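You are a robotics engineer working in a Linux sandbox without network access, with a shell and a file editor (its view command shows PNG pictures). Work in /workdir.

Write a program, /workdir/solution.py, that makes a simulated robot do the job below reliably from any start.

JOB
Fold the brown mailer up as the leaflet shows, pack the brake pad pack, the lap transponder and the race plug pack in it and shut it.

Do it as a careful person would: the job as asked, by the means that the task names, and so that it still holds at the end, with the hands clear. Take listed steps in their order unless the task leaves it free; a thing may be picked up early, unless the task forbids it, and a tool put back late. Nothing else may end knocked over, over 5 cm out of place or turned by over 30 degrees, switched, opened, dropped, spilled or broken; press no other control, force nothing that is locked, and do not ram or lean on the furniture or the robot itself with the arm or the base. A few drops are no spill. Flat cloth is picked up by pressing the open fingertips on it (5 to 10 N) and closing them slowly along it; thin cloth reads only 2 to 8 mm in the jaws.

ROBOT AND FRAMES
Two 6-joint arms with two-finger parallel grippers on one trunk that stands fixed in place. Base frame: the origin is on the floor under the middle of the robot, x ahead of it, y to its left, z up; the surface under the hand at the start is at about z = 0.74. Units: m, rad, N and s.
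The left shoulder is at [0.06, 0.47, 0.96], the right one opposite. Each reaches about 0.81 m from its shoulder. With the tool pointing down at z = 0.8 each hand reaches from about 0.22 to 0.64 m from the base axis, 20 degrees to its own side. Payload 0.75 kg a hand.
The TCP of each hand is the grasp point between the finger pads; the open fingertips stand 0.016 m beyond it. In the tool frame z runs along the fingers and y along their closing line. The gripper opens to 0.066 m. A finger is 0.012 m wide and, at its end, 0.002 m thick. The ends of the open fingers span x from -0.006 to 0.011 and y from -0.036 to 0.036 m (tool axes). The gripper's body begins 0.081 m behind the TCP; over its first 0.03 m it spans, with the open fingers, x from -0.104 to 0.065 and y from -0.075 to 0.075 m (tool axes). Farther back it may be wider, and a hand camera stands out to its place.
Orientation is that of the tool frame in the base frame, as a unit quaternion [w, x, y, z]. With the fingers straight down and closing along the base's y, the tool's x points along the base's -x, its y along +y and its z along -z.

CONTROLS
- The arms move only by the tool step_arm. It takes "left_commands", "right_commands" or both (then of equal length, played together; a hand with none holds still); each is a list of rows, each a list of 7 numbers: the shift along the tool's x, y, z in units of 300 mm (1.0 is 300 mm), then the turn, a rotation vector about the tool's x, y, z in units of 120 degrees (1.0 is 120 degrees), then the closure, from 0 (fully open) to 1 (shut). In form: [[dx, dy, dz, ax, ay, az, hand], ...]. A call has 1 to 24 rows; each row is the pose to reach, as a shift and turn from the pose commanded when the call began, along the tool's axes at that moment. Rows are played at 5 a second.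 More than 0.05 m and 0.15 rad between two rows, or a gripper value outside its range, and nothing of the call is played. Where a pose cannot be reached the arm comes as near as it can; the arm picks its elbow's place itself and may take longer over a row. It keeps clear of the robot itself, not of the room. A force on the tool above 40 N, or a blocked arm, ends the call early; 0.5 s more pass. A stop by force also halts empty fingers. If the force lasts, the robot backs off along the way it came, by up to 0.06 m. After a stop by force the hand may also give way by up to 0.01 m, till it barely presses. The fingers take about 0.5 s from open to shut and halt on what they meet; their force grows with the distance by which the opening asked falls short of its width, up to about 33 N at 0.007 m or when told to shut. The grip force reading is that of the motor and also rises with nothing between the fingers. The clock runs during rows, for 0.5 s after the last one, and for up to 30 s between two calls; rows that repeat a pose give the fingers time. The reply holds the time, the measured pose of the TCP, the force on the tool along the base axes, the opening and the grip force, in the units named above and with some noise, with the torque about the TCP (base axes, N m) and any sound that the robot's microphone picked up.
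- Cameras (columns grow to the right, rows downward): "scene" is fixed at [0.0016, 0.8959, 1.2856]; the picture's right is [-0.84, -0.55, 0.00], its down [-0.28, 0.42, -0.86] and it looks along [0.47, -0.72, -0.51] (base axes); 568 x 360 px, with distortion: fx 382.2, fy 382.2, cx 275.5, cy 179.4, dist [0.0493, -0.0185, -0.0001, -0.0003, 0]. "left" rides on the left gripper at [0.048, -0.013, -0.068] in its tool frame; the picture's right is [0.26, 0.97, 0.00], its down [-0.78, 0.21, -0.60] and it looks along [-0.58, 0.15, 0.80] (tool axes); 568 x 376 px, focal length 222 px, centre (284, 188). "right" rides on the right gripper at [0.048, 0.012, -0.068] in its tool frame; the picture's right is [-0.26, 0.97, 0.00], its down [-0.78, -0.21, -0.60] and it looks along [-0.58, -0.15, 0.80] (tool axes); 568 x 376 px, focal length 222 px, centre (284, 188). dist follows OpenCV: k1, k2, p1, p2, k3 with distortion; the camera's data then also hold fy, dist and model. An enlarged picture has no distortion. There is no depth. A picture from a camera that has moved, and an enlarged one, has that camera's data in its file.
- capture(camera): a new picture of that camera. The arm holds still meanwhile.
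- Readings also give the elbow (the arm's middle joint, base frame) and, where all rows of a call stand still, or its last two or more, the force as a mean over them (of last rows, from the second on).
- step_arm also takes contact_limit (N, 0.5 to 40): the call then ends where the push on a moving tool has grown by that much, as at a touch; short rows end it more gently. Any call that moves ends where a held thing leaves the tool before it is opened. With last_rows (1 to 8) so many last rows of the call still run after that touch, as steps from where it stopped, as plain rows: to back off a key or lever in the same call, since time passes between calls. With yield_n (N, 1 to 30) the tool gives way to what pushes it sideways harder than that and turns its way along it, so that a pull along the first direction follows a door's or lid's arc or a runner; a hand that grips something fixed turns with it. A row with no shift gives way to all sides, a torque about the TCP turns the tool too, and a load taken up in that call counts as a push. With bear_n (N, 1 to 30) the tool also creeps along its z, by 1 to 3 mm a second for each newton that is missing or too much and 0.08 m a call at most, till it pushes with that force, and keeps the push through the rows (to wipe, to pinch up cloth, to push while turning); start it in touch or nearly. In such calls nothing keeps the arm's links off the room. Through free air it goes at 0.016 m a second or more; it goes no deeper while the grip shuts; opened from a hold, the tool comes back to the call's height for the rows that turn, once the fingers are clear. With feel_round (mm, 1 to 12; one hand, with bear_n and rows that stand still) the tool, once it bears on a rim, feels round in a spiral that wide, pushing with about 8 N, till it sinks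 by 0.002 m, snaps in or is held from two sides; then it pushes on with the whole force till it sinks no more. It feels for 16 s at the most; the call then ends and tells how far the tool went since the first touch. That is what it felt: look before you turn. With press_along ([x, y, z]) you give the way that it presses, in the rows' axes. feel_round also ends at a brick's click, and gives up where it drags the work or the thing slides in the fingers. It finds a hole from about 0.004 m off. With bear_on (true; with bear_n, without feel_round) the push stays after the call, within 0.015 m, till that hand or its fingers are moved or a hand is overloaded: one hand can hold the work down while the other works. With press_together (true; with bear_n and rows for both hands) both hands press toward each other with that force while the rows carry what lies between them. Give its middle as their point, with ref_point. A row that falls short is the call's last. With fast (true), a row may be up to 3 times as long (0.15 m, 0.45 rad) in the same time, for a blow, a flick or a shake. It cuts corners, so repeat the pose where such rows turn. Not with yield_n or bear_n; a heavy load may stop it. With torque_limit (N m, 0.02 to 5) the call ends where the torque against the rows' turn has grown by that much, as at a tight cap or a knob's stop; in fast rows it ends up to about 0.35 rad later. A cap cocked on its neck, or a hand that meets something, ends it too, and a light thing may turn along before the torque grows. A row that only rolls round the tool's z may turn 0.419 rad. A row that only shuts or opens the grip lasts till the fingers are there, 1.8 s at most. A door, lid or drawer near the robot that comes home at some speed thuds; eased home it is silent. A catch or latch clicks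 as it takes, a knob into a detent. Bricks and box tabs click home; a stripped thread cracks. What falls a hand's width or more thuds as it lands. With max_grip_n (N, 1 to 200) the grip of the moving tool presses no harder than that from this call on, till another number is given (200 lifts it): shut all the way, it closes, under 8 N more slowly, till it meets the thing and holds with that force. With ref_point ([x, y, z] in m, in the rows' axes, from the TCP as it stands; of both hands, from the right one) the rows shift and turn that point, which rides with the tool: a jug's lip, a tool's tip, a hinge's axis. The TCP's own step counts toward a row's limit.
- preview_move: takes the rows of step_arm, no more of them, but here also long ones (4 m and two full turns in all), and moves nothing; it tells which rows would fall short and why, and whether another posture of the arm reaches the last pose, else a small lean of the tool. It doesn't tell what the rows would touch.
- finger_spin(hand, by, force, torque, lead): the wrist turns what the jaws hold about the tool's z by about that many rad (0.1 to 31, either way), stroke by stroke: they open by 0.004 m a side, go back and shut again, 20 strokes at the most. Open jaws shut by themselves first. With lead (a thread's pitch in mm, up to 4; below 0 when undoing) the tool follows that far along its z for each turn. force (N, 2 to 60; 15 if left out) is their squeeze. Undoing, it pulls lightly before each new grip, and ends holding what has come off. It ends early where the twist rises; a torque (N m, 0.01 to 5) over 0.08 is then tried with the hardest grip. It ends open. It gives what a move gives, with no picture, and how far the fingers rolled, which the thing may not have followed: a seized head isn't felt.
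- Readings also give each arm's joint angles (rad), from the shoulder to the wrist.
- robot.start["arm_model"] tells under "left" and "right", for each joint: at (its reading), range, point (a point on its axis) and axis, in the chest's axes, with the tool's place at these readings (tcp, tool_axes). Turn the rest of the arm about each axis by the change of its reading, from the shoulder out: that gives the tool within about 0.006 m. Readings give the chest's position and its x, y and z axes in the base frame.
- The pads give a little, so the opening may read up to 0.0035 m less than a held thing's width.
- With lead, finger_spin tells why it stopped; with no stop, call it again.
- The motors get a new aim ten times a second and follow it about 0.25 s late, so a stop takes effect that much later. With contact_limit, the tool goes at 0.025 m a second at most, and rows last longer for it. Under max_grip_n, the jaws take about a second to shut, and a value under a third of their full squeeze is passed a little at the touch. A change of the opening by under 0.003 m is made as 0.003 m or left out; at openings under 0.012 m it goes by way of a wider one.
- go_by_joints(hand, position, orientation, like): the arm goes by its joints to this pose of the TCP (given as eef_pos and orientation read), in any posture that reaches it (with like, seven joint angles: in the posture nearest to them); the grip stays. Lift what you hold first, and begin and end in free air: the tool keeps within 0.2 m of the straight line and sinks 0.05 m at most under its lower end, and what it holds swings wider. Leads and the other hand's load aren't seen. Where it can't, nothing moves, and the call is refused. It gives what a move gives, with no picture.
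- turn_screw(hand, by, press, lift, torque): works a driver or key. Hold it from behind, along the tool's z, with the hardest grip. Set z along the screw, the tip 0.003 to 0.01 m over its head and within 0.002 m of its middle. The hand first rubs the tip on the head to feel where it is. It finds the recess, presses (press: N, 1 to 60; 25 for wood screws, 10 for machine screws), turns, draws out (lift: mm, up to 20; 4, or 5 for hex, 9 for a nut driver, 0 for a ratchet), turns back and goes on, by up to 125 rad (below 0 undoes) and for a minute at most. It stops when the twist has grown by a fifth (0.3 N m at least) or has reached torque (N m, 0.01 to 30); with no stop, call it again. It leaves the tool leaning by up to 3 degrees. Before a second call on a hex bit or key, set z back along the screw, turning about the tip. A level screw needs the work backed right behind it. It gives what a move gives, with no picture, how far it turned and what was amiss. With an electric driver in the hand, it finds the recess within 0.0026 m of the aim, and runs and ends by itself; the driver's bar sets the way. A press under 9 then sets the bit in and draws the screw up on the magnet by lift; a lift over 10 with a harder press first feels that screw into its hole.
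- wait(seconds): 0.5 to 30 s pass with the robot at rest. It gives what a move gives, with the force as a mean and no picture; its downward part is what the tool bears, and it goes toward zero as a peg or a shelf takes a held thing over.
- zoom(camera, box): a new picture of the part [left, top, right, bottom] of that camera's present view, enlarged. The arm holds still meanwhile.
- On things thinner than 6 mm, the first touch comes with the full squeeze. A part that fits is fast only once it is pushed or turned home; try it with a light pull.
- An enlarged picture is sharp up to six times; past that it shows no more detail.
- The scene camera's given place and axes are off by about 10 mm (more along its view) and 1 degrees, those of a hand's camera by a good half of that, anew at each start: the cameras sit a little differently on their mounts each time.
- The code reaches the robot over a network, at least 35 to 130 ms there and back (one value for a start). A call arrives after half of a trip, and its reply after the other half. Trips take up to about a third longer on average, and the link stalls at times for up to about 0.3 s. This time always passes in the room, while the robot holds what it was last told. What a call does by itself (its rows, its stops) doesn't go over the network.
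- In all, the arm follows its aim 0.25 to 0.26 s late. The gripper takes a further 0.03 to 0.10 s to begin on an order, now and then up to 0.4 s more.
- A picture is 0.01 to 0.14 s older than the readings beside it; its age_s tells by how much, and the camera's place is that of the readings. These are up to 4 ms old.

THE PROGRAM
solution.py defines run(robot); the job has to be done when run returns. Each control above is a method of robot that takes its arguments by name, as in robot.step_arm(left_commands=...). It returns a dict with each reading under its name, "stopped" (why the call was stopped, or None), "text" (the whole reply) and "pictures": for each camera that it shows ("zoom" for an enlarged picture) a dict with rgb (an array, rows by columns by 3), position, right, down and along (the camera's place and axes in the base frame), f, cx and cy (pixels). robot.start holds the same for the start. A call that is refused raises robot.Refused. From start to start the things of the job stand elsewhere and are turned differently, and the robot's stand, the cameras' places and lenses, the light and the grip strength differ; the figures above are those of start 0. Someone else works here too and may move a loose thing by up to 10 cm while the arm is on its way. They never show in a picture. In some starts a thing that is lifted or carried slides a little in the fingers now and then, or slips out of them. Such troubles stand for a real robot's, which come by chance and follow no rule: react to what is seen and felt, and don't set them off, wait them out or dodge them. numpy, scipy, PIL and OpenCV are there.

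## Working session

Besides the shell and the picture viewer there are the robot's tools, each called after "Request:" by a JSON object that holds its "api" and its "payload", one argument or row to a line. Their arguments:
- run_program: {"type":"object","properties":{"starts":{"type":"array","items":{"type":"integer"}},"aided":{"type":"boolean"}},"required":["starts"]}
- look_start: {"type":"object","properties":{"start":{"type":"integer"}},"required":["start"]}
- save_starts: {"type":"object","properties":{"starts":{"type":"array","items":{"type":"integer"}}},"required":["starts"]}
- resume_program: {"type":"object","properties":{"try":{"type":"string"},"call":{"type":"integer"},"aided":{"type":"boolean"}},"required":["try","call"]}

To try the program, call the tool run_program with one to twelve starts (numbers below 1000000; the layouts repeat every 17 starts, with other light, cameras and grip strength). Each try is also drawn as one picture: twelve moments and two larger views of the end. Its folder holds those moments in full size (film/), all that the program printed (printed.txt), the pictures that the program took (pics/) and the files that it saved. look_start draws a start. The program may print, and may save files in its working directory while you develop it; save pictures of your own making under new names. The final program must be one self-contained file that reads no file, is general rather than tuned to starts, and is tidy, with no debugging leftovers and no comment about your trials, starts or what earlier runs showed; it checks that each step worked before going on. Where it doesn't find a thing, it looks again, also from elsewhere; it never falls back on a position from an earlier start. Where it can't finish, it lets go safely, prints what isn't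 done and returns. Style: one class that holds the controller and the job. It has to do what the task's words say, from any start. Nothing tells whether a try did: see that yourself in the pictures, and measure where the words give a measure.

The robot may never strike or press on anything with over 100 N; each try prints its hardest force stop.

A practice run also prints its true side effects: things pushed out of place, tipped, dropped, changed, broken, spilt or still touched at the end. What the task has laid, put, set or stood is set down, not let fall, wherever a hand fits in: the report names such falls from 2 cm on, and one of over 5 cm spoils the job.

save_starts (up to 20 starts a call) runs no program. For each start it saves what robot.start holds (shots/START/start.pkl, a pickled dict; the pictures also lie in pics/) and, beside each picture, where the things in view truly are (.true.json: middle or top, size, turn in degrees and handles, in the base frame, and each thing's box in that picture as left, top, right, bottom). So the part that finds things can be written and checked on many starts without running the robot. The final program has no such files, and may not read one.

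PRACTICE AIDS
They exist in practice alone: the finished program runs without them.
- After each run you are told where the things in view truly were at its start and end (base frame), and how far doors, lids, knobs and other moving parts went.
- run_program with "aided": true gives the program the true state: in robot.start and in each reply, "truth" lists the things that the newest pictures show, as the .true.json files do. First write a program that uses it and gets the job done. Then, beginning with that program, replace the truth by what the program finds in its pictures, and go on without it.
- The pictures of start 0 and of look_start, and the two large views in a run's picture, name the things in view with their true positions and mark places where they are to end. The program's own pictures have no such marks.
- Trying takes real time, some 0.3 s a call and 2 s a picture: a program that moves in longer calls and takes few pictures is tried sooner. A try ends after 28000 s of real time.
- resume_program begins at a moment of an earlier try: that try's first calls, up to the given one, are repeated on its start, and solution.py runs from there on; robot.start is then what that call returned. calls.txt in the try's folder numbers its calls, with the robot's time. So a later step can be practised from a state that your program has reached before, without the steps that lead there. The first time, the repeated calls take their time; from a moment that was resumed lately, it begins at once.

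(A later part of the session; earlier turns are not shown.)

```bash
cd /workdir && cat dev/p4_moves.py dev/p5_things.py dev/p9_dev.py dev/f1.py dev/build.py dev/lib.py
```

```text
    # ---------------------------------------------------------------- moves on the mailer

    def spot(self, hand, u, v, w):
        """A place on the mailer with u counted towards this hand's side."""
        return self.at(SIDE[hand] * u, v, w)

    def towards(self, hand, u, v, w):
        return rz(self.place[2]) @ np.array([SIDE[hand] * u, v, w], float)

    def tool(self, hand, inward=0.0, back=0.0, spin=0.0):
        """Tool axes for fingers that slant inwards and towards the lid.

        Without spin the jaws close along v and the camera is on the hand's own side; spin turns the camera
        from there towards the front.
        """
        side = SIDE[hand]
        inward, back, spin = np.radians([inward, back, spin])
        return rz(self.place[2]) @ rx(back) @ ry(side * inward) @ rz(-side * spin) @ np.diag([side, -side, -1.0])

    @staticmethod
    def toe(axes, gap, finger=None):
        """From the middle between the fingertips to the lowest tip: of both, or of the one that lies towards `finger`."""
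        side = 0.0 if finger is None else np.sign(axes[:, 1] @ finger)
        across = side * gap / 2 if side else -np.clip(axes[2, 1] / 0.03, -1, 1) * (gap / 2 + 0.002)
        return axes @ [-0.005 * np.clip(axes[2, 0] / 0.1, -1, 1), across, 0]

    def on(self, hand, panel, point):
        """Where a point of the flat blank now is, with u counted towards this hand's side."""
        shift, axes = panel_frames(self.angles, self.base)[panel]
        return self.at(*(shift + axes @ (np.array(point, float) * [SIDE[hand], 1, 1])))

    def facing(self, hand, panel, vector):
        """A direction on the flat blank as it now lies on a panel."""
        return rz(self.place[2]) @ panel_frames(self.angles, self.base)[panel][1] @ (np.array(vector, float) * [SIDE[hand], 1, 1])

    def swing(self, hand, panel, point, angles, axes, gap, finger, push, step):
        """Rows that keep a fingertip on a point of a panel while its creases fold to these angles."""
        before, rows = dict(self.angles), []
        count = int(np.ceil(max(abs(angles[name] - before[name]) for name in angles) / step))
        for s in np.arange(1, count + 1) / count:
            self.angles.update({name: before[name] + s * (angle - before[name]) for name, angle in angles.items()})
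            rows.append((self.on(hand, panel, point) - self.toe(axes, gap, finger), axes, 1 - gap / FULL_OPEN,
                         self.facing(hand, panel, push)))
        return rows

    def against(self, hand, panel, point, axes, gap=0.0, finger=None):
        """The fingertips' place when a finger, or the shut pair, lies against a panel's outer face with its tip at `point`."""
        side = 0.0 if finger is None else np.sign(axes[:, 1] @ finger)
        s = np.linspace(0, 1, 80)[:, None]
        flanks = np.vstack([(1 - s) * [x0, sign * y0, 0] + s * [x1, sign * y1, -51] for x0, x1 in ((-5.5, -22), (4.5, 19))
                            for y0, y1 in ((0, 5), (2, 26)) for sign in ((side,) if side else (-1, 1))])
        flat = np.array([SIDE[hand] * point[0], point[1], 0]) + flanks @ axes.T @ rz(self.place[2]) @ panel_frames(self.angles, self.base)[panel][1]
        outline = cv2.convexHull(np.array(PANELS[panel][3], np.float32))
        over = [cv2.pointPolygonTest(outline, (p[0], p[1]), False) >= 0 for p in flat]
        return self.on(hand, panel, (*point, -flat[over, 2].max())) - axes[:, 1] * side * gap / 2

    def sweep(self, hand, panel, creases, stops, finger=None, step=5.0):
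        """Rows that push a panel round creases. A stop is their angles, the tip's point, the tool's slants, gap and force."""
        creases = [creases] if isinstance(creases, str) else creases
        rows, stops = [], [np.hstack(stop).astype(float) for stop in stops]
        for first, last in zip(stops[:1] + stops, stops):
            change = np.split(last - first, [-7, -5, -2])
            count = int(np.ceil(max(abs(change[0]).sum() / step, np.linalg.norm(change[1]) / 10, np.linalg.norm(change[2]) / 6,
                                    abs(change[3][0]) / 0.008, 1)))
            for *angles, u, v, inward, back, spin, gap, force in np.linspace(first, last, count + 1)[1:]:
                self.angles.update(zip(creases, angles))
                axes = self.tool(hand, inward, back, spin)
                rows.append((self.against(hand, panel, (u, v), axes, gap, finger), axes, 1 - gap / FULL_OPEN,
                             self.facing(hand, panel, (0, 0, force))))
                self.trace(rows[-1])
        return rows

    def hold(self, hand, u, v, axes, gap, force=HOLD, height=25, w=CARD):
        """Pins the card to the table with the fingertips."""
        tip = self.spot(hand, u, v, w) - self.toe(axes, gap)
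        self.play(**{hand: self.route(hand, [dict(tip=tip + UP * height / 1000, axes=axes, gap=gap), dict(tip=tip + UP * 0.006, speed=0.08),
                                             dict(tip=tip, speed=0.03)] + [dict(push=-UP * force * s) for s in (0.3, 0.6, 1, 1)])})

    def lift_off(self, hand, height=25):
        self.play(**{hand: self.route(hand, [dict(), dict(), dict(tip=self.goal[hand][0] + UP * height / 1000, speed=0.08)])})

    def braced(self, hand, rows, force=HOLD):
        """Runs the rows of one hand while the other pins the card and takes up their push."""
        other = OTHER[hand]
        brace = [(*self.goal[other], self.closure[other], -UP * force - (0 if r[3] is None else r[3] * [0.9, 0.9, 0])) for r in rows]
        self.play(**{hand: rows, other: brace})

    def come(self, hand, row, *offsets, speed=0.06):
        """Approaches the pose of a row by way of these offsets from it."""
        tip, axes, closure, _ = row
        stops = [dict(tip=tip + self.towards(hand, *offset) / 1000, axes=axes, gap=FULL_OPEN * (1 - closure)) for offset in offsets]
        self.play(**{hand: self.route(hand, stops + [dict(tip=tip, speed=speed)])})

    def raise_edge(self, hand, panel, edge, way, axes, crease, angle, rest, force):
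        """Leans a fingertip against the cut edge of a flat panel and carries that edge up by friction."""
        along, now = self.towards(hand, *way, 0), self.angles[crease]
        point = (*edge, -np.clip(self.local(self.on(hand, panel, (*edge, 0)))[2], 0, 4))
        touch = self.on(hand, panel, point) - self.toe(axes, FULL_OPEN, -along)
        clear, down = touch - along * 0.008, -2 * UP * (point[2] > -4)
        self.play(**{hand: self.route(hand, [dict(tip=clear + UP * 0.025, axes=axes, gap=FULL_OPEN), dict(tip=clear + UP * 0.005, speed=0.07)])})
        self.settle(hand)
        self.play(**{hand: self.route(hand, [dict(tip=clear, speed=0.025), dict(push=down), dict(tip=touch, speed=0.015, push=down)])})
        self.braced(hand, self.route(hand, [dict(push=along * force * s + down) for s in (0.25, 0.5, 0.75, 1, 1)]))
        shift, rows, push = (self.tip(hand)[0] - touch) * [1, 1, 0], [], np.r_[way, 0] * force
        for to, step in ((now + 0.6, 0.3), (now + 2, 0.7), (now + 5, 1.5), (angle, 2.5)):
            rows += self.swing(hand, panel, point, {crease: to}, axes, FULL_OPEN, -along, push, step)
        self.braced(hand, [(row[0] + shift, *row[1:]) for row in rows])
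        self.wait(3)
        self.say("raised", cams=(hand,))
        rows = self.swing(hand, panel, point, {crease: rest}, axes, FULL_OPEN, -along, push, 4)
        self.braced(hand, [(row[0] + shift, *row[1:3], row[3] * s) for row, s in zip(rows, np.linspace(0.8, 0, len(rows)))])
        self.move(hand, self.goal[hand][0] - self.facing(hand, panel, (*way, 0)) * 0.012, speed=0.04)

    def pinched(self, hand, panel, point, slant):
        """The row in which the fingers pinch a panel at a point, slanting in from its far outer side."""
        along = self.facing(hand, panel, (-np.sin(np.radians(slant)), -np.cos(np.radians(slant)), 0))
        across = self.facing(hand, panel, (0, 0, SIDE[hand]))
        return self.on(hand, panel, (*point, CARD / 2)), np.c_[np.cross(across, along), across, along], 1.0, None

    def take(self, grips):
        """Pinches panels; a grip is the arguments of `pinched`."""
        rows = {}
        for hand, grip in grips.items():
            tip, axes = self.pinched(hand, *grip)[:2]
            rows[hand] = self.route(hand, [dict(tip=tip - 0.052 * axes[:, 2], axes=axes, gap=0.04), dict(tip=tip, speed=0.08)]
                                    + [dict(gap=0)] * 4)
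        self.play(squeeze=200, **rows)

    def bend(self, grips, angles):
        """Turns pinched panels until the creases have these angles."""
        before, rows = dict(self.angles), {hand: [] for hand in grips}
        count = int(np.ceil(max(abs(angle - before[name]) for name, angle in angles.items()) / 5 + 0.01))
        for s in np.arange(1, count + 1) / count:
            self.angles.update({name: before[name] + s * (angle - before[name]) for name, angle in angles.items()})
            for hand, grip in grips.items():
                rows[hand].append(self.pinched(hand, *grip))
                self.trace(rows[hand][-1])
        self.play(**rows)

    def leave(self, *hands):
        """Opens pinching fingers and draws them back."""
        self.play(**{h: self.route(h, [dict(gap=0.04)] * 3 + [dict(tip=self.goal[h][0] - 0.055 * self.goal[h][1][:, 2])]) for h in hands})

    def hop(self, hand, place, slants):
        """Goes by the joints to a place beside the mailer; the spin may be more than half a turn away."""
        tip = self.spot(hand, *place)
        near = solve_joints(hand, tip, self.tool(hand, *slants[:2]), np.array([0, 0.3, 1.5, 0, 1, 0]))
        if near[4] < 0:
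            near = wrap(near + [0, 0, 0, np.pi, -2 * near[4], np.pi])
        near[5] += SIDE[hand] * np.radians(slants[2])
        self.jump(hand, tip, self.tool(hand, *slants), near)

    def park(self, *hands):
        """Takes hands to their places beside the mailer, from where their cameras overlook it."""
        self.play(free=True, **{h: self.line(h, self.spot(h, *PARK[0]), self.tool(h, *PARK[1]), FULL_OPEN) for h in hands})

    # ---------------------------------------------------------------- the things to pack

    @staticmethod
    def thing_colour(name, image):
        r, g, b = np.moveaxis(image + 2.0, -1, 0)
        red, blue = np.log(r / g), np.log(b / g)
        if name == BRAKE:
            return (red > 0.36) & (blue > -0.4 * red) & (r > 35)
        if name == TRANSPONDER:
            return (blue > 0.2) & (blue > -0.45 * red) & (red < -0.14) & (b > 40)
        return (abs(red - 0.1) < 0.22) & (g > 50) & ((blue < -0.9) | (blue < -0.25 - 3.5 * np.maximum(red, 0)))

    def find_thing(self, name, view):
        """The best fit of a thing's box to its colour in a picture: how well it fills the box, and its x, y and yaw."""
        own = self.thing_colour(name, view["image"]) & ~self.finger_mask(view, 0.0)
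        card, table = self.colours(view["image"])
        count, labels, stats, middles = cv2.connectedComponentsWithStats(
            cv2.morphologyEx(own.astype(np.uint8), cv2.MORPH_CLOSE, np.ones((5, 5), np.uint8)))
        best = 0.0, None
        for k in 1 + np.argsort(-stats[1:, cv2.CC_STAT_AREA])[:4]:
            x, y, _ = unproject(view, middles[k], TABLE + 0.012)
            if stats[k, cv2.CC_STAT_AREA] < 25 or not (0.15 < x < 0.9 and abs(y) < 0.8):
                continue
            blob = cv2.fillConvexPoly(np.zeros(own.shape, np.uint8), cv2.convexHull(cv2.findNonZero(np.uint8(labels == k))), 1)
            row_sums = np.pad(np.where(own, 1.0, np.where(blob, 0.6, -1.0 * (card | table))), 1).cumsum(1)

            def fill(place):
                return covered(row_sums, project(view, corners(name, place))[0])

            first = max((np.array([x, y, yaw]) for yaw in np.radians(np.arange(0, 180, 15))), key=lambda p: fill(p)[0])
            place = minimize(lambda p: -fill(p)[0], first, method="Nelder-Mead", options=dict(
                initial_simplex=first + np.diag([0.008, 0.008, 0.2, 0])[:, :3], xatol=2e-4, fatol=0.5)).x
            inside, area = fill(place)
            best = max(best, (inside / max(area, blob.sum()), place), key=lambda fit: fit[0])
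        return best

    def locate(self, name, views=()):
        """Finds a thing in these pictures, or else in new ones from more and more places."""
        spots = [(hand, x, y) for x, y in ((0.42, 0.33), (0.3, 0.4), (0.52, 0.22), (0.3, 0.18), (0.5, 0.5)) for hand in HANDS]
        for spot in [None, "scene"] + spots:
            if spot == "scene":
                views = [self.look(camera) for camera in ("scene", *HANDS)]
            elif spot:
                self.jump(spot[0], [spot[1], -SIDE[spot[0]] * spot[2], 0.99], lean(0, 12 * (spot[1] > 0.35)), np.array([0, 0.3, 1.5, 0, 1, 0]))
                views = [self.look(spot[0]), self.look("scene")]
            fill, place = max((self.find_thing(name, view) for view in views), key=lambda fit: fit[0], default=(0, None))
            if fill > 0.6:
                self.things[name] = place
                return place
        raise Stuck("the %s was not found" % name)

    def hand_clear(self, tip, axes):
        """Whether a hand at this pose keeps off the robot's platform and the leaflet."""
        body = tip + BODY @ axes.T
        leaflet = room(self.leaflet_room, body[:, :2] - np.outer(body[:, 2] - TABLE, [0.4, 0]))
        return np.maximum(body[:, 0] - PLATFORM[0], body[:, 2] - PLATFORM[1]).min() > 0.008 and leaflet.min() > 0.01

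    def grasp_pose(self, name, place, hands=HANDS):
        """The hand, fingertip place, tool axes and joint angles with which a thing is taken across its width."""
        tip = np.r_[place[:2], TABLE + THINGS[name][2] - 0.0095]
        for tilt in (0, 5, -5, 10, -10, 15, -15, 20, -20):
            if abs(np.sin(np.radians(tilt))) * THINGS[name][1] > 0.0095:
                break
            for hand in sorted(hands, key=lambda h: SIDE[h] * place[1]):
                for yaw in (place[2], place[2] + np.pi):
                    axes = turn(rz(yaw)[:, 0] * np.radians(tilt)) @ lean(np.degrees(yaw), 23, 180)
                    path = [self.joints_for(hand, tip + UP * height, axes, np.array([0, 0.3, 1.5, 0, 1.5, 0])) for height in (0, 0.04, 0.08)]
                    if all(q is not None and abs(q[5]) < 2.95 and 0.35 < q[4] < 2.1 and q[1] < 1.15 for q in path) and self.hand_clear(tip, axes):
                        return hand, tip, axes, path[-1]
        return None

    def pick(self, name):
        """Takes a thing off the table and returns the hand that holds it."""
        width = THINGS[name][1]
        for _ in range(6):
            grasp = self.grasp_pose(name, self.things[name])
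            if grasp is None:
                raise Stuck("the %s lies out of reach" % name)
            hand, tip, axes, q = grasp
            self.jump(hand, tip + 0.08 * UP, axes, q)
            self.move(hand, tip + 0.035 * UP, gap=FULL_OPEN, speed=0.08, free=True)
            self.settle(hand, 0.0015)
            view = self.look(hand)
            fill, place = self.find_thing(name, view)
            self.keep("pick", [view])
            print("pick", name, hand, round(fill, 2), None if place is None else (place - self.things[name]).round(3))
            if fill < 0.6:
                self.move(hand, tip + 0.2 * UP)
                self.locate(name)
                continue
            moved, turned = place[:2] - tip[:2], wrap(2 * (place[2] - self.things[name][2])) / 2
            self.things[name] = place
            if np.linalg.norm(moved) > 0.02 or abs(turned) > 0.15:
                self.move(hand, tip + 0.08 * UP)
                continue
            tip, axes, gap = tip + [*moved, 0], rz(turned) @ axes, min(width + 0.024, FULL_OPEN)
            self.play(**{hand: self.route(hand, [dict(tip=tip + 0.025 * UP, axes=axes, gap=gap, speed=0.04), dict(), dict(tip=tip, speed=0.05)])})
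            self.grip(hand, 0, squeeze=14, rows=7)
            self.move(hand, tip + 0.035 * UP, speed=0.06)
            self.where("lifted", hand)
            if self.holds(hand, name):
                return hand
            self.move(hand, tip + 0.08 * UP, gap=FULL_OPEN)
        raise Stuck("the %s could not be picked up" % name)

    def holds(self, hand, name):
        return abs(self.reading[hand + "_gripper_width"] - THINGS[name][1]) < 0.005

    def make_room(self, way):
        """Sets aside the things that lie where the mailer is to slide or be folded; tells whether there were any."""
        rim = self.blank_edges(10.0)[0] * 1.07
        swept = np.vstack([placed(place, rim) for place in way[1:]] + [placed(place, WORK_AREA) for place in (way[-1], BENCH)])
        area = cv2.convexHull(np.float32(swept))

        def depth(name, place):
            return max(cv2.pointPolygonTest(area, (x, y), True) for x, y, _ in corners(name, place))

        for count in range(8):
            names = [name for name, place in self.things.items() if depth(name, place) > -0.002]
            if not names:
                return count > 0
            name = max(names, key=lambda name: abs(self.things[name][1]))
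            hand, here = self.pick(name), self.things[name]
            spots = [np.array([x, -SIDE[hand] * y, yaw]) for x in np.arange(0.27, 0.56, 0.02) for y in np.arange(0.26, 0.6, 0.02)
                     for yaw in here[2] + np.radians([0, 40, -40, 80])]
            spots = (spot for spot in sorted(spots, key=lambda spot: np.linalg.norm((spot - here) * [1, 1, 0.05]))
                     if depth(name, spot) < -0.02 and room(self.table_room, corners(name, spot)[:, :2]).min() > 0.03
                     and all(np.linalg.norm((spot - place)[:2]) > 0.11 for other, place in self.things.items() if other != name))
            for spot in spots:
                axes = rz(spot[2] - here[2]) @ lean(np.degrees(np.arctan2(*self.goal[hand][1][1::-1, 1])) - 90 + 180, 23, 180)
                tip = np.r_[spot[:2], TABLE + THINGS[name][2] - 0.0095]
                rows = self.route(hand, [dict(tip=tip + 0.04 * UP, axes=axes, speed=0.1), dict(tip=tip + 0.008 * UP, speed=0.06), dict(tip=tip - 0.001 * UP, speed=0.02)])
                if self.hand_clear(tip, axes) and self.reachable(hand, rows):
                    break
            else:
                raise Stuck("there is no room for the %s" % name)
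            self.play(**{hand: rows})
            self.grip(hand, THINGS[name][1] + 0.022, rows=4)
            self.play(**{hand: self.route(hand, [dict(tip=tip + 0.03 * UP), dict(tip=tip + 0.1 * UP, gap=FULL_OPEN)])})
            print("aside", name, spot.round(3), self.locate(name, [self.look(hand)]).round(3))
            self.jump(hand, [0.36, -SIDE[hand] * 0.28, 0.92], lean(SIDE[hand] * 50, 10), np.array([0, 0.3, 1.5, 0, 1, 0]))
        raise Stuck("the things could not be set aside")

    def reachable(self, hand, rows):
        q = self.joints(hand)
        for tip, axes, *_ in rows:
            q = self.joints_for(hand, tip, axes, q)
            if q is None or abs(q[4]) < 0.3 or abs(q[5]) >= ROLL_STOP:
                return False
        return True
    # dev helpers
    def trouble(self, text):
        print("TROUBLE", " | ".join(l for l in text.split("\n") if not l.startswith(("left_", "right_", "chest", "left joints", "right joints"))))
    def truth(self, reply=None):
        reply = self.seen if reply is None else reply
        return {t["name"].replace("brown mailer ", ""): t for t in reply.get("truth") or []}
    def say(self, label="", cams=("scene",), half=0.25, centre=(0, 20, 70)):
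        d = {}; V = []
        for c in cams:
            if c == "scene":
                v = self.view_of("scene", self.scene0)
                px, z = project(v, self.at(*centre)); h = half * v["f"] / z / 1.5
                H, W = v["image"].shape[:2]
                V.append(self.look("scene", [max(px[0] - 1.58 * h, 0), max(px[1] - h, 0), min(px[0] + 1.58 * h, W), min(px[1] + h, H)]))
            else:
                V.append(self.look(c))
            d.update(self.truth())
        s = " ".join("%s=%.1f" % ("".join(w[0] for w in n.split()).upper() if " " in n else n, t["now"]) for n, t in sorted(d.items()) if "now" in t and abs(t["now"] - self.__dict__.setdefault("told", {}).get(n, 0)) > .6 and not self.told.update({n: t["now"]}))
        m = d.get("brown mailer")
        if m: s += " | M %s %s t%s" % (self.local(np.array(m["centre"])).round(0), round(m["yaw"] - np.degrees(self.place[2]), 1), m["tilt"])
        self.dump(); self.keep(label, V, d)
        print("[%s t=%.0f #%d]" % (label, self.reading["time"], self.robot.n), s, "|", " ".join("%s %s/%s" % (h[0], self.local(self.tip(h)[0]).round(1), (self.local(self.tip(h)[0]) - self.local(self.goal[h][0])).round(1)) for h in HANDS if self.tip(h)[0][2] < .9))
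        return d
    def observe(self, *creases, cameras=("left", "right", "scene")): self.fix(self.say("obs:" + ",".join(creases), cameras))
    def trace(self, row): pass
    def fix(self, d):
        m = d.get("brown mailer")
        if m and m["tilt"] < 2: self.place = np.r_[m["centre"][:2], np.radians(m["yaw"])] + self.gauge
        for n, t in d.items():
            k = n.replace(" wall", "").replace("lid wing", "wing").replace(" flap", "")
            if "now" in t and k in self.angles: self.angles[k] = t["now"]
    def set_gauge(self):
        m = self.truth()["brown mailer"]; self.gauge = self.place - np.r_[m["centre"][:2], np.radians(m["yaw"])]; print("gauge", self.gauge)
    def keep(self, label, views, truth=None):
        import pickle
        V = [dict(v, image=cv2.imencode(".png", np.clip(v["image"], 0, 255).round().astype("u1"))[1]) for v in views]
        pickle.dump(dict(label=label, views=V, truth=truth or self.truth(), place=self.place, angles=dict(self.angles), base=self.base, gauge=self.__dict__.get("gauge"),
                         hands={h: (*self.tip(h), self.reading[h + "_gripper_width"]) for h in HANDS}), open("o%03d.pkl" % self.robot.n, "wb"))
    def where(self, label, *hands):
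        print("  ", label, " ".join("%s %s/%s g%.1f F%s" % (h[0], self.local(self.tip(h)[0]).round(1), (self.local(self.tip(h)[0]) - self.local(self.goal[h][0])).round(1), self.reading[h + "_gripper_width"] * 1000, (np.array(self.reading[h + "_force"]) @ rz(self.place[2])).round(0)) for h in hands), *[k for k in self.reading if not k.startswith(("left", "right", "chest", "time", "stopped", "text", "pictures", "truth"))])
    def dump(self, name=None):
        import pickle
        d = {k: v for k, v in self.__dict__.items() if k not in ("robot", "seen", "views")}
        d["calls"] = self.robot.n; d["reading"] = {k: v for k, v in self.reading.items() if k != "pictures"}
        d["scene0"] = dict(self.scene0, rgb=np.zeros((360, 568, 3), "u1")[:self.scene0["rgb"].shape[0]])
        import zlib
        open("s%d.pkl" % self.robot.n, "wb").write(zlib.compress(pickle.dumps(d)))

class Counting:
    def __init__(self, robot, n=0):
        self.r, self.n, self.start, self.Refused = robot, n, robot.start, robot.Refused
    def __getattr__(self, name):
        def call(**kw):
            self.n += 1
            return getattr(self.r, name)(**kw)
        return call
np.set_printoptions(precision=4, suppress=True, linewidth=200)
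def job(s):
    s.begin(); bench=s.choose_bench(); print('place',s.place,'bench',bench-BENCH,{k:v.round(3) for k,v in s.things.items()})
    cv2.imwrite('room.png',np.uint8(np.clip(np.dstack([s.table_room,s.leaflet_room,s.leaflet_room])*3000,0,255))[::-1,::-1])
    s.dump()
    s.slide_to(bench); s.make_room([s.place]); s.survey(CLOSE_LOOKS); s.set_gauge(); s.say('ready')
    h='right' if placed(s.place,[0,.2])[1]>-.015 else 'left'
    s.start_front(h); s.fold_front(h); s.start_back(OTHER[h]); s.fold_back(OTHER[h])
def run(robot):
    s=Packer(Counting(robot)); job(s)
"""build.py exp.py [state.pkl [calls]] -> solution.py (dev build)"""
import sys,glob,pickle,base64,zlib
src=''.join(open(f).read() for f in sorted(glob.glob('/workdir/dev/p[0-9]_*.py')))
if len(sys.argv)>2:
    raw=open(sys.argv[2],'rb').read()
    st=pickle.loads(raw if raw[0]==128 else zlib.decompress(raw))
    if len(sys.argv)>3: st['calls']=int(sys.argv[3])
    st['reading']={k:v for k,v in st['reading'].items() if k!='pictures'}
    if 'scene0' in st:
        import numpy as np
        st['scene0']=dict(st['scene0'],rgb=np.zeros_like(st['scene0']['rgb']))
    src+='\nSTATE=%r\n'%base64.b64encode(zlib.compress(pickle.dumps(st)))
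    src+='''
def resumed(robot):
    import pickle,base64,zlib
    s=Packer(robot); s.__dict__.update(pickle.loads(zlib.decompress(base64.b64decode(STATE)))); s.robot=Counting(robot,s.calls); return s
'''
if len(sys.argv)>1: src+='\n'+open(sys.argv[1]).read()
open('/workdir/solution.py','w').write(src)
import glob,pickle,json
exec(''.join(open(f).read() for f in sorted(glob.glob('/workdir/dev/p[0-9]_*.py'))))
class Fake:
    Refused=Exception
    def __init__(s,start): s.start=start
def shot(n): return pickle.load(open(f'/workdir/shots/{n}/start.pkl','rb'))
def true0(n):
    d={}
    for c in ['scene','left','right']:
        for t in json.load(open(f'/workdir/shots/{n}/pics/000_{c}.true.json'))['things']: d[t['name']]=t
    return d
def save(f,im): cv2.imwrite(f,np.ascontiguousarray(np.clip(im,0,255).astype('u1')[...,::-1]))
def tile(ims,n):
    h=max(i.shape[0] for i in ims);w=max(i.shape[1] for i in ims); W=np.zeros((h*((len(ims)+n-1)//n),w*n,3),'u1')
    for k,i in enumerate(ims): W[k//n*h:k//n*h+i.shape[0],k%n*w:k%n*w+i.shape[1]]=np.clip(i,0,255)
    return W
def load(f):
    import zlib
    raw=open(f,'rb').read(); return pickle.loads(raw if raw[0]==128 else zlib.decompress(raw))
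```

```bash
cd /workdir && cat dev/p6_fold.py dev/e14.py
```

```text
    # ---------------------------------------------------------------- front and back walls

    def start_front(self, hand):
        """Lifts the blank's front edge, gets a finger under it and breaks the front crease over that finger."""
        other, front = OTHER[hand], self.towards(hand, 0, -1, 0)
        lifter, holder = self.tool(hand, 0, 7, 0), self.tool(other, 39, 0, 0)
        self.play(**{other: self.line(other, self.spot(other, 15, 92, 60), holder, 0.03),
                     hand: self.line(hand, self.spot(hand, 10, -78, 60), lifter, FULL_OPEN)})
        self.hold(other, 0, 92, holder, 0.03)
        self.base = "back"
        self.observe("back", cameras=[hand])
        for angle, force in ((42, 11), (46, 13), (50, 14), (50, 15)):
            if self.angles["back"] > 11.5:
                break
            self.raise_edge(hand, "front", (0, -103.7), (0, 1), lifter, "back", angle, 15, force)
            self.observe("back", cameras=[hand])
        if self.angles["back"] < 7:
            raise Stuck("the front edge did not come up")
        axes, point = self.tool(hand, 0, 23, 0), (22, -104)
        under = self.against(hand, "front", point, axes, FULL_OPEN, front) - 0.002 * UP
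        self.play(**{hand: self.route(hand, [dict(tip=under + 0.012 * front + 0.008 * UP, axes=axes, speed=0.06),
                                             dict(tip=under, speed=0.03)])})
        self.lift_off(other, 45)
        bend = np.degrees(np.arcsin(min(self.local(under + self.toe(axes, FULL_OPEN, front))[2] / 48, 0.8)))
        holder = self.tool(other, 41, 0, 0)
        floor = self.spot(other, 34, 17, CARD) - self.toe(holder, 0.036)
        self.play(**{other: self.route(other, [dict(tip=floor + 0.045 * UP, axes=holder, gap=0.036),
                                               dict(tip=floor + 0.018 * UP, speed=0.07)])})
        self.say("under", cams=(hand,))
        self.base = "floor"
        self.angles["front"] = bend
        first = (bend, (22, -101), (0, 23, 0), FULL_OPEN, 4)
        bent, push = self.against(hand, "front", first[1], axes, FULL_OPEN, front), self.facing(hand, "front", (0, 1, 4))
        ramp = np.linspace(0.1, 1, 10)
        self.play(**{hand: [(under + (bent - under) * s, axes, 0.0, push * s) for s in ramp],
                     other: [(floor + 0.018 * UP * max(1 - 1.5 * s, 0), holder, self.closure[other], -UP * 28 * s) for s in ramp]})
        self.observe("front", cameras=[hand])
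        high = (72, (22, -100), (18, 20, 0), FULL_OPEN, 3)
        self.braced(hand, self.sweep(hand, "front", "front", [first, high], front, 4), 28)
        self.wait(5)
        self.say("72", cams=(hand,))
        self.braced(hand, self.sweep(hand, "front", "front", [high, (32, (22, -101), (12, 21, 0), FULL_OPEN, 0)], front, 7))
        self.angles["front"] = 38
        self.lift_off(other, 15)

    def fold_front(self, hand, angle=152):
        """Folds the half raised front wall far enough over that it springs back to upright."""
        other, front = OTHER[hand], self.towards(hand, 0, -1, 0)
        self.hold(other, 33, 39, self.tool(other, 33, 0, 0), 0.025, height=15)
        self.observe("front", cameras=[hand])
        point = (22, -100)
        stops = [(32, (22, -101), (12, 21, 0), FULL_OPEN, 0), (70, point, (16, 25, 2), 0.06, 4), (100, point, (16, 31, 12), 0.04, 4.5),
                 (125, point, (16, 35, 18), 0.028, 5), (angle, point, (16, 38, 23), 0.018, 5)]
        self.braced(hand, self.sweep(hand, "front", "front", stops, front))
        self.wait(6)
        self.say("front over", cams=(hand,))
        back = [(*stop[:4], stop[4] * share) for stop, share in zip(stops[:0:-1], (1, 0.7, 0.2, 0))]
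        self.braced(hand, self.sweep(hand, "front", "front", back, front, 7))
        self.angles.update({"front": 87, "left front ear": -12, "right front ear": -12})
        self.move(hand, self.goal[hand][0] + self.towards(hand, 0.02, 0, 0.05))
        self.lift_off(other, 80)
        self.park(*HANDS)
        self.observe("front", "back", "left front ear", "right front ear")

    def start_back(self, hand):
        """Raises the back wall part of the way, with a finger under a wing and the lid as a lever."""
        other, wing, point, finger = OTHER[hand], hand + " wing", (113, 180), self.towards(hand, 1, 1, 0)
        holder = self.tool(other, 28, 0, 0)
        self.play(**{hand: self.line(hand, self.spot(hand, 150, 140, 100), self.tool(hand, 30, 0, 45), FULL_OPEN),
                     other: self.line(other, self.spot(other, 20, -10, 90), holder, 0.02)})
        self.hold(other, 0, -13, holder, 0.02)
        self.observe("back", cameras=[hand])
        now = max(self.angles["back"] - 3, 2)
        stops = [(now, point, (43, 0, 90), FULL_OPEN, 0), (now + 9, point, (43, 0, 85), FULL_OPEN, 1),
                 (max(now + 10, 35), point, (46, 0, 60), FULL_OPEN, 1.5), (76, point, (52, 0, 15), FULL_OPEN, 1.5)]
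        rows = self.sweep(hand, wing, "back", stops, finger, 3)
        rows = [(np.maximum(tip, [-1, -1, TABLE + 0.002 - self.toe(axes, FULL_OPEN)[2]]), axes, *rest) for tip, axes, *rest in rows]
        self.come(hand, rows[0], (32, 0, 35), (26, 0, 3), speed=0.04)
        self.braced(hand, rows)
        self.wait(5)
        self.say("72", cams=(hand,))
        self.braced(hand, self.sweep(hand, wing, "back", [stops[-1], (25, point, (46, 0, 60), FULL_OPEN, 0)], finger))
        self.angles["back"] = 33
        self.move(hand, self.goal[hand][0] + self.towards(hand, 0.075, 0, 0.015))
        self.lift_off(other, 75)

    def fold_back(self, hand, angle=151):
        """Folds the half raised back wall far enough over that it springs back to upright."""
        other, high, above = OTHER[hand], (55, 0, 0), (22, 0, 0)
        holder = self.tool(other, 32, 0, 0)
        self.move(other, self.spot(other, 190, 15, 65), holder, 0.06)
        self.hold(other, 193, 15, holder, 0.06)
        self.observe("back", cameras=HANDS)
        now = self.angles["back"]
        lever = [(now - 4, (58, 234), (53, 8, 0), 0, 0), (now + 8, (58, 234), (53, 6, 0), 0, 0.7), (max(now + 10, 76), (58, 232), high, 0, 1), (120, (50, 230), (45, -10, 0), 0, 1),
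                 (140, (30, 224), above, 0, 1)]
        slide = [(140, (30, 210), above, 0, 1), (angle - 6, (20, 150), above, 0, 2.5), (angle - 1, (10, 120), above, 0, 4)]
        press = [(angle - 1, (10, 112), above, 0, 4), (angle, (10, 106), above, 0, 7)]
        rows = self.sweep(hand, "tuck", "back", lever, step=4)
        self.come(hand, rows[0], (85, 0, 25), (30, 0, 5))
        self.braced(hand, rows + self.sweep(hand, "lid", "back", slide) + self.sweep(hand, "back", "back", press))
        self.wait(6)
        self.say("back over", cams=(hand, other))
        self.braced(hand, self.sweep(hand, "lid", "back", slide[::-1]) + self.sweep(hand, "tuck", "back", lever[:1:-1]))
        self.angles.update(back=87, lid=5)
        self.move(hand, self.goal[hand][0] + self.towards(hand, 0.1, 0, 0.01))
        self.lift_off(other, 60)
        self.park(*HANDS)
        self.observe("back", "lid", "front")

    # ---------------------------------------------------------------- ears and side walls

    def fold_ear(self, hand, wall, angle):
        """Pushes an ear in, low down, where the push does not lean its wall."""
        name, (sign, heights, slants) = "%s %s ear" % (hand, wall), EAR_PUSH[wall]
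        points, now = [(121, sign * (54 + height)) for height in heights], self.angles[name]
        stops = [(now - 13, points[0], slants[0], 0, 0), (now + 8, points[0], slants[0], 0, 1.5),
                 (90, points[1], slants[1], 0, 1.7), (angle, points[2], slants[2], 0, 2)]
        if wall == "back":
            self.hop(hand, ASIDE, slants[0])
        rows = self.sweep(hand, name, name, stops, step=6)
        self.come(hand, rows[0], (70, 0, 65), (30, 0, 15))
        self.braced(hand, rows)
        self.wait(6)
        self.say(name + " over", cams=(hand,))
        self.braced(hand, self.sweep(hand, name, name, [stops[-1], (76, points[1], slants[1], 0, 0)], step=8))
        self.angles[name] = 92
        self.play(**{hand: self.route(hand, [dict(tip=self.goal[hand][0] + self.towards(hand, 0.06, 0, 0.04)),
                                             dict(tip=self.spot(hand, *ASIDE), gap=FULL_OPEN)])})
        self.hop(hand, *PARK)
        self.observe(name, wall, cameras=[hand])

    def right_wall(self, hand, wall):
        """Pushes the front or back wall upright again."""
        now = self.angles[wall]
        if wall == "front":
            rows = self.sweep(hand, wall, wall, [(now - 16, (55, -97), (25, 5, 0), 0, 0), (92, (55, -97), (25, 5, 0), 0, 1)])
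            self.come(hand, rows[0], (30, 0, 50))
        else:
            rows = self.sweep(hand, hand + " wing", wall, [(now - 9, (112, 176), (55, 0, 0), 0, 0),
                                                           (88.5 - 0.55 * self.angles["lid"], (112, 176), (55, 0, 0), 0, 0.3)], step=2)
            self.come(hand, rows[0], (70, -40, 20), (45, 0, 10))
        self.braced(hand, rows + rows[-1:] + rows[::-2])
        self.angles[wall] = 86
        self.move(hand, self.goal[hand][0] + self.towards(hand, 0.06, 0, 0.06 if wall == "front" else 0.01))
        self.park(hand)
        self.observe(wall, cameras=[hand])

    def fold_ears(self, hand):
        other = OTHER[hand]
        holder = self.tool(other, 32, 0, 0)
        self.move(other, self.spot(other, 175, 0, 70), holder, 0.06)
        self.hold(other, 162, 0, holder, 0.06)
        self.observe(cameras=[hand])
        self.fold_ear(hand, "front", 156)
        self.fold_ear(hand, "back", 158)
        for wall in ("front", "back"):
            if self.angles[wall] < 83:
                self.right_wall(hand, wall)
        self.lift_off(other, 60)
        self.park(other)

    def start_side(self, hand):
        """Lifts the edge of a side flap, wedges a finger under it and breaks its first crease."""
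        creases, out = [hand + name for name in (" outer", " top", " inner")], self.towards(hand, 1, 0, 0)
        inner = creases[2]
        self.raise_edge(hand, inner, (210.5, -8), (-1, 0), self.tool(hand, 15, 0, 90), inner, 42, 12, 13)
        self.angles[inner] = 8
        self.move(hand, self.goal[hand][0] + 0.02 * UP)
        self.observe(inner, cameras=[hand])
        slant = (45, 0, 90)
        axes = self.tool(hand, *slant)
        toe = self.toe(axes, FULL_OPEN, out)
        self.play(**{hand: self.route(hand, [dict(tip=self.spot(hand, 222, -6, 25) - toe, axes=axes),
                                             dict(tip=self.spot(hand, 220, -6, 6) - toe, speed=0.06),
                                             dict(tip=self.spot(hand, 219, -6, 2) - toe, speed=0.025),
                                             dict(tip=self.spot(hand, 203, -6, 2) - toe, speed=0.03, push=-2 * out)])})
        self.say("under", cams=(hand,))
        stops = [((1, 1, 7), (201, -6), slant, FULL_OPEN, 1), ((10, 6, 15), (197, -6), slant, FULL_OPEN, 1.4),
                 ((48, 6, 18), (194, -6), slant, FULL_OPEN, 1.4)]
        self.braced(hand, self.sweep(hand, inner, creases, stops, out))
        self.wait(2)
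        self.say("48", cams=(hand,))
        self.braced(hand, self.sweep(hand, inner, creases, [stops[-1], ((12, 0, 5), (196, -6), slant, FULL_OPEN, 0)], out, 8))
        self.angles.update(zip(creases, (20, 2, 8)))
        self.move(hand, self.goal[hand][0] + 0.04 * out)
        self.observe(creases[0], inner, cameras=[hand])

    def roll_side(self, hand):
        """Rolls a side wall over the ears, pinches it together and pushes its tabs into their slots."""
        other, out = OTHER[hand], self.towards(hand, 1, 0, 0)
        creases = [hand + name for name in (" outer", " top", " inner")]
        inner, now, above = creases[2], np.array([self.angles[name] for name in creases]), (-6, 12, -90)
        over = ((90, 62, 23), (187, -6), (38, 11, -31), 0, 3.5)
        rows = self.sweep(hand, inner, creases, [(now - [8, 0, 0], (197, -6), (43, 0, 0), 0, 0), ((45, 6, 18), (192, -6), (48, 0, 0), 0, 1.4),
                                                 ((90, 8, 20), (190, -6), (38, 8, -22), 0, 1.6), over])
        self.come(hand, rows[0], (35, 0, 12))
        self.braced(hand, rows)
        self.say("over", cams=(hand,))
        self.lift_off(other, 10)
        self.play(**{other: self.route(other, [dict(tip=self.spot(other, 50, -12, 72), axes=self.tool(other, 32, 12, -70)),
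                                               dict(tip=self.spot(other, 120, -30, 100))])})
        self.park(other)
        self.observe(cameras=[other])
        stops = [((90, 65, 23), (192, -6), above, 0, 3.5), ((90, 65, 23), (192, -6), above, FULL_OPEN, 3.5),
                 ((90, 88, 25), (192, -6), above, 0.062, 3.5), ((90, 90, 45), (192, -6), above, 0.042, 3.5),
                 ((90, 90, 62), (198, -6), (-3, 12, -90), 0.032, 2)]
        self.play(**{hand: self.sweep(hand, inner, creases, [over, stops[0]]) + self.sweep(hand, inner, creases, stops[:2], -out)})
        self.play(**{hand: [(*row[:3], row[3] * UP) for row in self.sweep(hand, inner, creases, stops[1:], -out)]})
        self.sounds = []
        self.move(hand, self.spot(hand, 75, -6, 28), self.tool(hand, 0, 12, -90), speed=0.02)
        self.say("eased", cams=(other,))
        self.play(squeeze=200, **{hand: self.route(hand, [dict(tip=self.spot(hand, 89.5 - gap / 2, -6, 28), gap=gap / 1000)
                                                          for gap in (26, 20, 14, 7, 7, 7)])})
        self.where("pinch", hand)
        for force in (14, 20, 26):
            self.play(**{hand: [(*self.goal[hand], self.closure[hand], -UP * force)] * 3})
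            if "click" in self.sounds:
                break
        print("   sounds", force, self.sounds)
        self.angles.update(zip(creases, (90, 80, 99)))
        self.move(hand, self.tip(hand)[0])
        self.grip(hand, 0.035)
        self.move(hand, self.goal[hand][0] - 0.08 * self.goal[hand][1][:, 2])
        self.park(hand)
        self.observe(creases[0], inner)

    def fold_side(self, hand):
        other = OTHER[hand]
        holder = self.tool(other, 10, 18, -86)
        self.play(**{other: self.route(other, [dict(tip=self.spot(other, 60, -35, 110), axes=holder, gap=0),
                                               dict(tip=self.spot(other, 42, -24, 60))])})
        self.hold(other, 33, -8, holder, 0.0)
        self.observe(cameras=[hand])
        self.start_side(hand)
        self.roll_side(hand)

    # ---------------------------------------------------------------- the lid

    def fold_wings(self, angle=154):
        """Breaks each wing's crease with a pinch, then squeezes both wings far over against each other."""
        wings, front = [hand + " wing" for hand in HANDS], self.towards("right", 0, -1, 0)
        grips = {hand: (hand + " wing", (92, 172), 27) for hand in HANDS}
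        self.play(**{hand: self.line(hand, self.spot(hand, 160, 20, 180), self.tool(hand, 27, 4, 0)) for hand in HANDS})
        self.take(grips)
        self.bend(grips, dict(zip(wings, (0, 100))))
        self.wait(4)
        self.bend(grips, dict(zip(wings, (25, 42))))
        self.bend(grips, dict(zip(wings, (100, 42))))
        self.wait(4)
        self.bend(grips, dict.fromkeys(wings, 48))
        self.leave(*HANDS)
        self.observe(*wings, "lid")
        stops = [(a, (112.3, 176), (58, 4, 0), 0.0055 + 0.035 * np.sin(np.radians(max(a, 55))), force)
                 for a, force in ((32, 0), (50, 1), (65, 2), (90, 3), (115, 3), (135, 3), (angle, 2))]
        rows = {hand: self.sweep(hand, hand + " wing", hand + " wing", stops, front) for hand in HANDS}
        self.play(**{hand: self.route(hand, [dict(tip=tip - 0.05 * axes[:, 2] + 0.025 * UP, axes=axes, gap=0.035),
                                             dict(tip=tip - 0.03 * axes[:, 2]), dict(tip=tip, speed=0.07)])
                     for hand, ((tip, axes, *_), *_) in rows.items()})
        self.play(**rows)
        self.wait(6)
        self.say("wings over")
        back = [(*stop[:4], 0) for stop in stops[:1:-1]]
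        self.play(**{hand: self.sweep(hand, hand + " wing", hand + " wing", back, front, 8) for hand in HANDS})
        self.angles.update(dict.fromkeys(wings, 90))
        self.leave(*HANDS)
        self.park(*HANDS)
        self.observe(*wings, "lid")

    def roof(self, hand, stops):
        """Rows with one fingertip on the lid and one on the tuck.

        A stop is the two angles, the first finger's distance off the lid, the second one's from the tuck's
        crease, and the forces on lid and tuck.
        """
        rows = []
        for first, last in zip(stops[:1] + stops, stops):
            count = int(np.abs(np.subtract(first, last)) @ [1 / 2.5, 1 / 6, 0.3, 0, 0, 0]) + 2
            for lid, tuck, off, reach, on_lid, on_tuck in np.linspace(first, last, count)[1:]:
                self.angles.update(lid=lid, tuck=tuck)
                a, b = self.on(hand, "lid", (8, 190, -off)), self.on(hand, "tuck", (8, 217.3 + reach, 0))
                span = self.local(a) - self.local(b)
                axes = self.tool(hand, 22, np.degrees(np.arctan2(span[2], span[1])), 0)
                rows.append(((a + b) / 2 - 0.005 * axes[:, 0], axes, max(1 - np.linalg.norm(a - b) / FULL_OPEN, 0),
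                             self.facing(hand, "tuck", (0, 0, on_tuck)) + self.facing(hand, "lid", (0, 0, on_lid))))
                self.trace(rows[-1])
        return rows

    def shut(self, hand="right"):
        other, back = OTHER[hand], self.towards(hand, 0, 1, 0)
        self.hop(other, (200, -10, 130), (25, -5, 180))
        self.hold(other, 91.5, -22, self.tool(other, 38, 0, 180), 0.044, force=22, w=61)
        self.observe("lid", "tuck", cameras=[hand])
        grips = {hand: ("tuck", (30, 231), 18)}
        self.move(hand, self.spot(hand, 120, 10, 245))
        self.take(grips)
        self.bend(grips, dict(tuck=105, lid=-16))
        self.wait(4)
        self.say("105")
        self.bend(grips, dict(tuck=55, lid=5))
        self.leave(hand)
        self.move(hand, self.spot(hand, 50, -25, 215), gap=FULL_OPEN)
        self.observe("lid", "tuck", cameras=[hand])
        now, point, slant = self.angles["lid"], (12, 203), (22, 5, 0)
        stops = [(now - 6, point, slant, FULL_OPEN, 0), (now + 8, point, slant, FULL_OPEN, 2), (50, point, slant, FULL_OPEN, 2.5),
                 (62, point, (22, 0, 0), FULL_OPEN, 3), (33, point, (22, -14, 0), FULL_OPEN, 0), (30, (4, 190), (22, -22, 0), FULL_OPEN, 0)]
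        rows = self.sweep(hand, "lid", "lid", stops[:4], back, 3)
        self.come(hand, rows[0], (0, 0, 60))
        self.braced(hand, rows, 22)
        self.wait(2)
        self.braced(hand, self.sweep(hand, "lid", "lid", stops[3:], back), 22)
        self.say("lid bent", cams=HANDS)
        stops = [(35, 45, 5, 39, 0, 0), (38, 70, 5, 39, 0, 1.5), (41, 90, 5, 39, 0, 2), (44, 116, 4, 39, 0, 3), (50, 114, 0, 39, 0.5, 2.8),
                 (62, 110, 0, 39, 2, 2.3), (70, 102, 0, 30, 4, 1.5), (78, 90, 0, 19, 4, 0), (80, 20, 0, 22, 4, 0), (91, -15, 0, 22, 6, 0)]
        self.braced(hand, self.roof(hand, stops[:6]), 22)
        self.say("62", cams=HANDS)
        self.braced(hand, self.roof(hand, stops[5:]), 22)
        self.wait(4)
        self.angles["tuck"] = 89
        self.lift_off(hand, 50)
        self.lift_off(other, 30)
        self.park(hand)
        self.move(other, self.spot(other, 200, -10, 130))
        self.hop(other, *PARK)
        self.observe("lid", "tuck")
L,R='left','right'
def pack(s,h,name,u):
    t=s.known[name]; c=np.array(t['centre']); width=t['size'][1]; V=5
    best=None
    for az in (t['yaw'],t['yaw']+180):
        A=lean(az,23,180); tip=np.r_[c[:2],TABLE+.008]
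        q=solve_joints(h,tip,A,np.array([0,.3,1.5,0,1,0]))
        if q is not None and (best is None or abs(q[5])<abs(best[0][5])): best=(q,A)
    q,A=best
    s.jump(h,tip+UP*.09,A,q); s.move(h,tip+UP*.03,gap=min(width+.024,.066),free=True); s.settle(h); s.say('above',cams=(h,))
    s.move(h,tip,speed=.05); s.grip(h,0,squeeze=14,rows=7); s.where('gripped',h)
    s.move(h,tip+UP*.12); s.where('lifted',h); s.say('lifted',cams=(h,))
    s.hop(h,(170,-40,125),(0,23,-90)); A=s.goal[h][1]
    s.move(h,s.at(u,V,95),free=True); s.settle(h); s.say('over',cams=(h,OTHER[h]))
    s.play(**{h:s.route(h,[dict(tip=s.at(u,V,20),speed=.08),dict(tip=s.at(u,V,10),speed=.03)])}); s.where('down',h)
def out(s,h):
    s.move(h,s.goal[h][0]+UP*.09); s.park(h); d=s.say('packed',cams=(h,OTHER[h],'scene')); s.fix(d)
    for n in ('brake pad pack','lap transponder','race plug pack'):
        if n in d: print('   ',n,s.local(np.array(d[n]['centre'])).round(0),d[n]['yaw'],d[n]['tilt'])
def job(s):
    V=5
    s.known={'brake pad pack':dict(centre=[.498,.306],yaw=74,size=[.075,.05]),'lap transponder':dict(centre=[.56,-.348],yaw=84,size=[.058,.042]),'race plug pack':dict(centre=[.412,-.36],yaw=53,size=[.085,.024])}
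    pack(s,L,'brake pad pack',-26); s.grip(L,.057); out(s,L)
    pack(s,R,'lap transponder',31)
    s.play(squeeze=200,right=s.route(R,[dict(tip=s.at(53-g/2,V,11),gap=g/1000) for g in (46,50,54,58,62,66,66)])); s.where('spread',R)
    s.move(R,s.at(18,V,32),speed=.06); s.say('spread',cams=(R,L))
    s.play(right=s.route(R,[dict(tip=s.at(-4,V,32),gap=0,speed=.03),dict(tip=s.at(-4,V,11),speed=.06)]+[dict(tip=s.at(c,V,11),gap=g/1000) for c,g in ((-4,6),(-4,12),(-3,18),(-1,22),(1,26),(3,30),(5,34),(5,34))])); s.where('spread',R)
    out(s,R)
    pack(s,R,'race plug pack',4); s.grip(R,.031); out(s,R)
def run(robot):
    s=resumed(robot); job(s)
```

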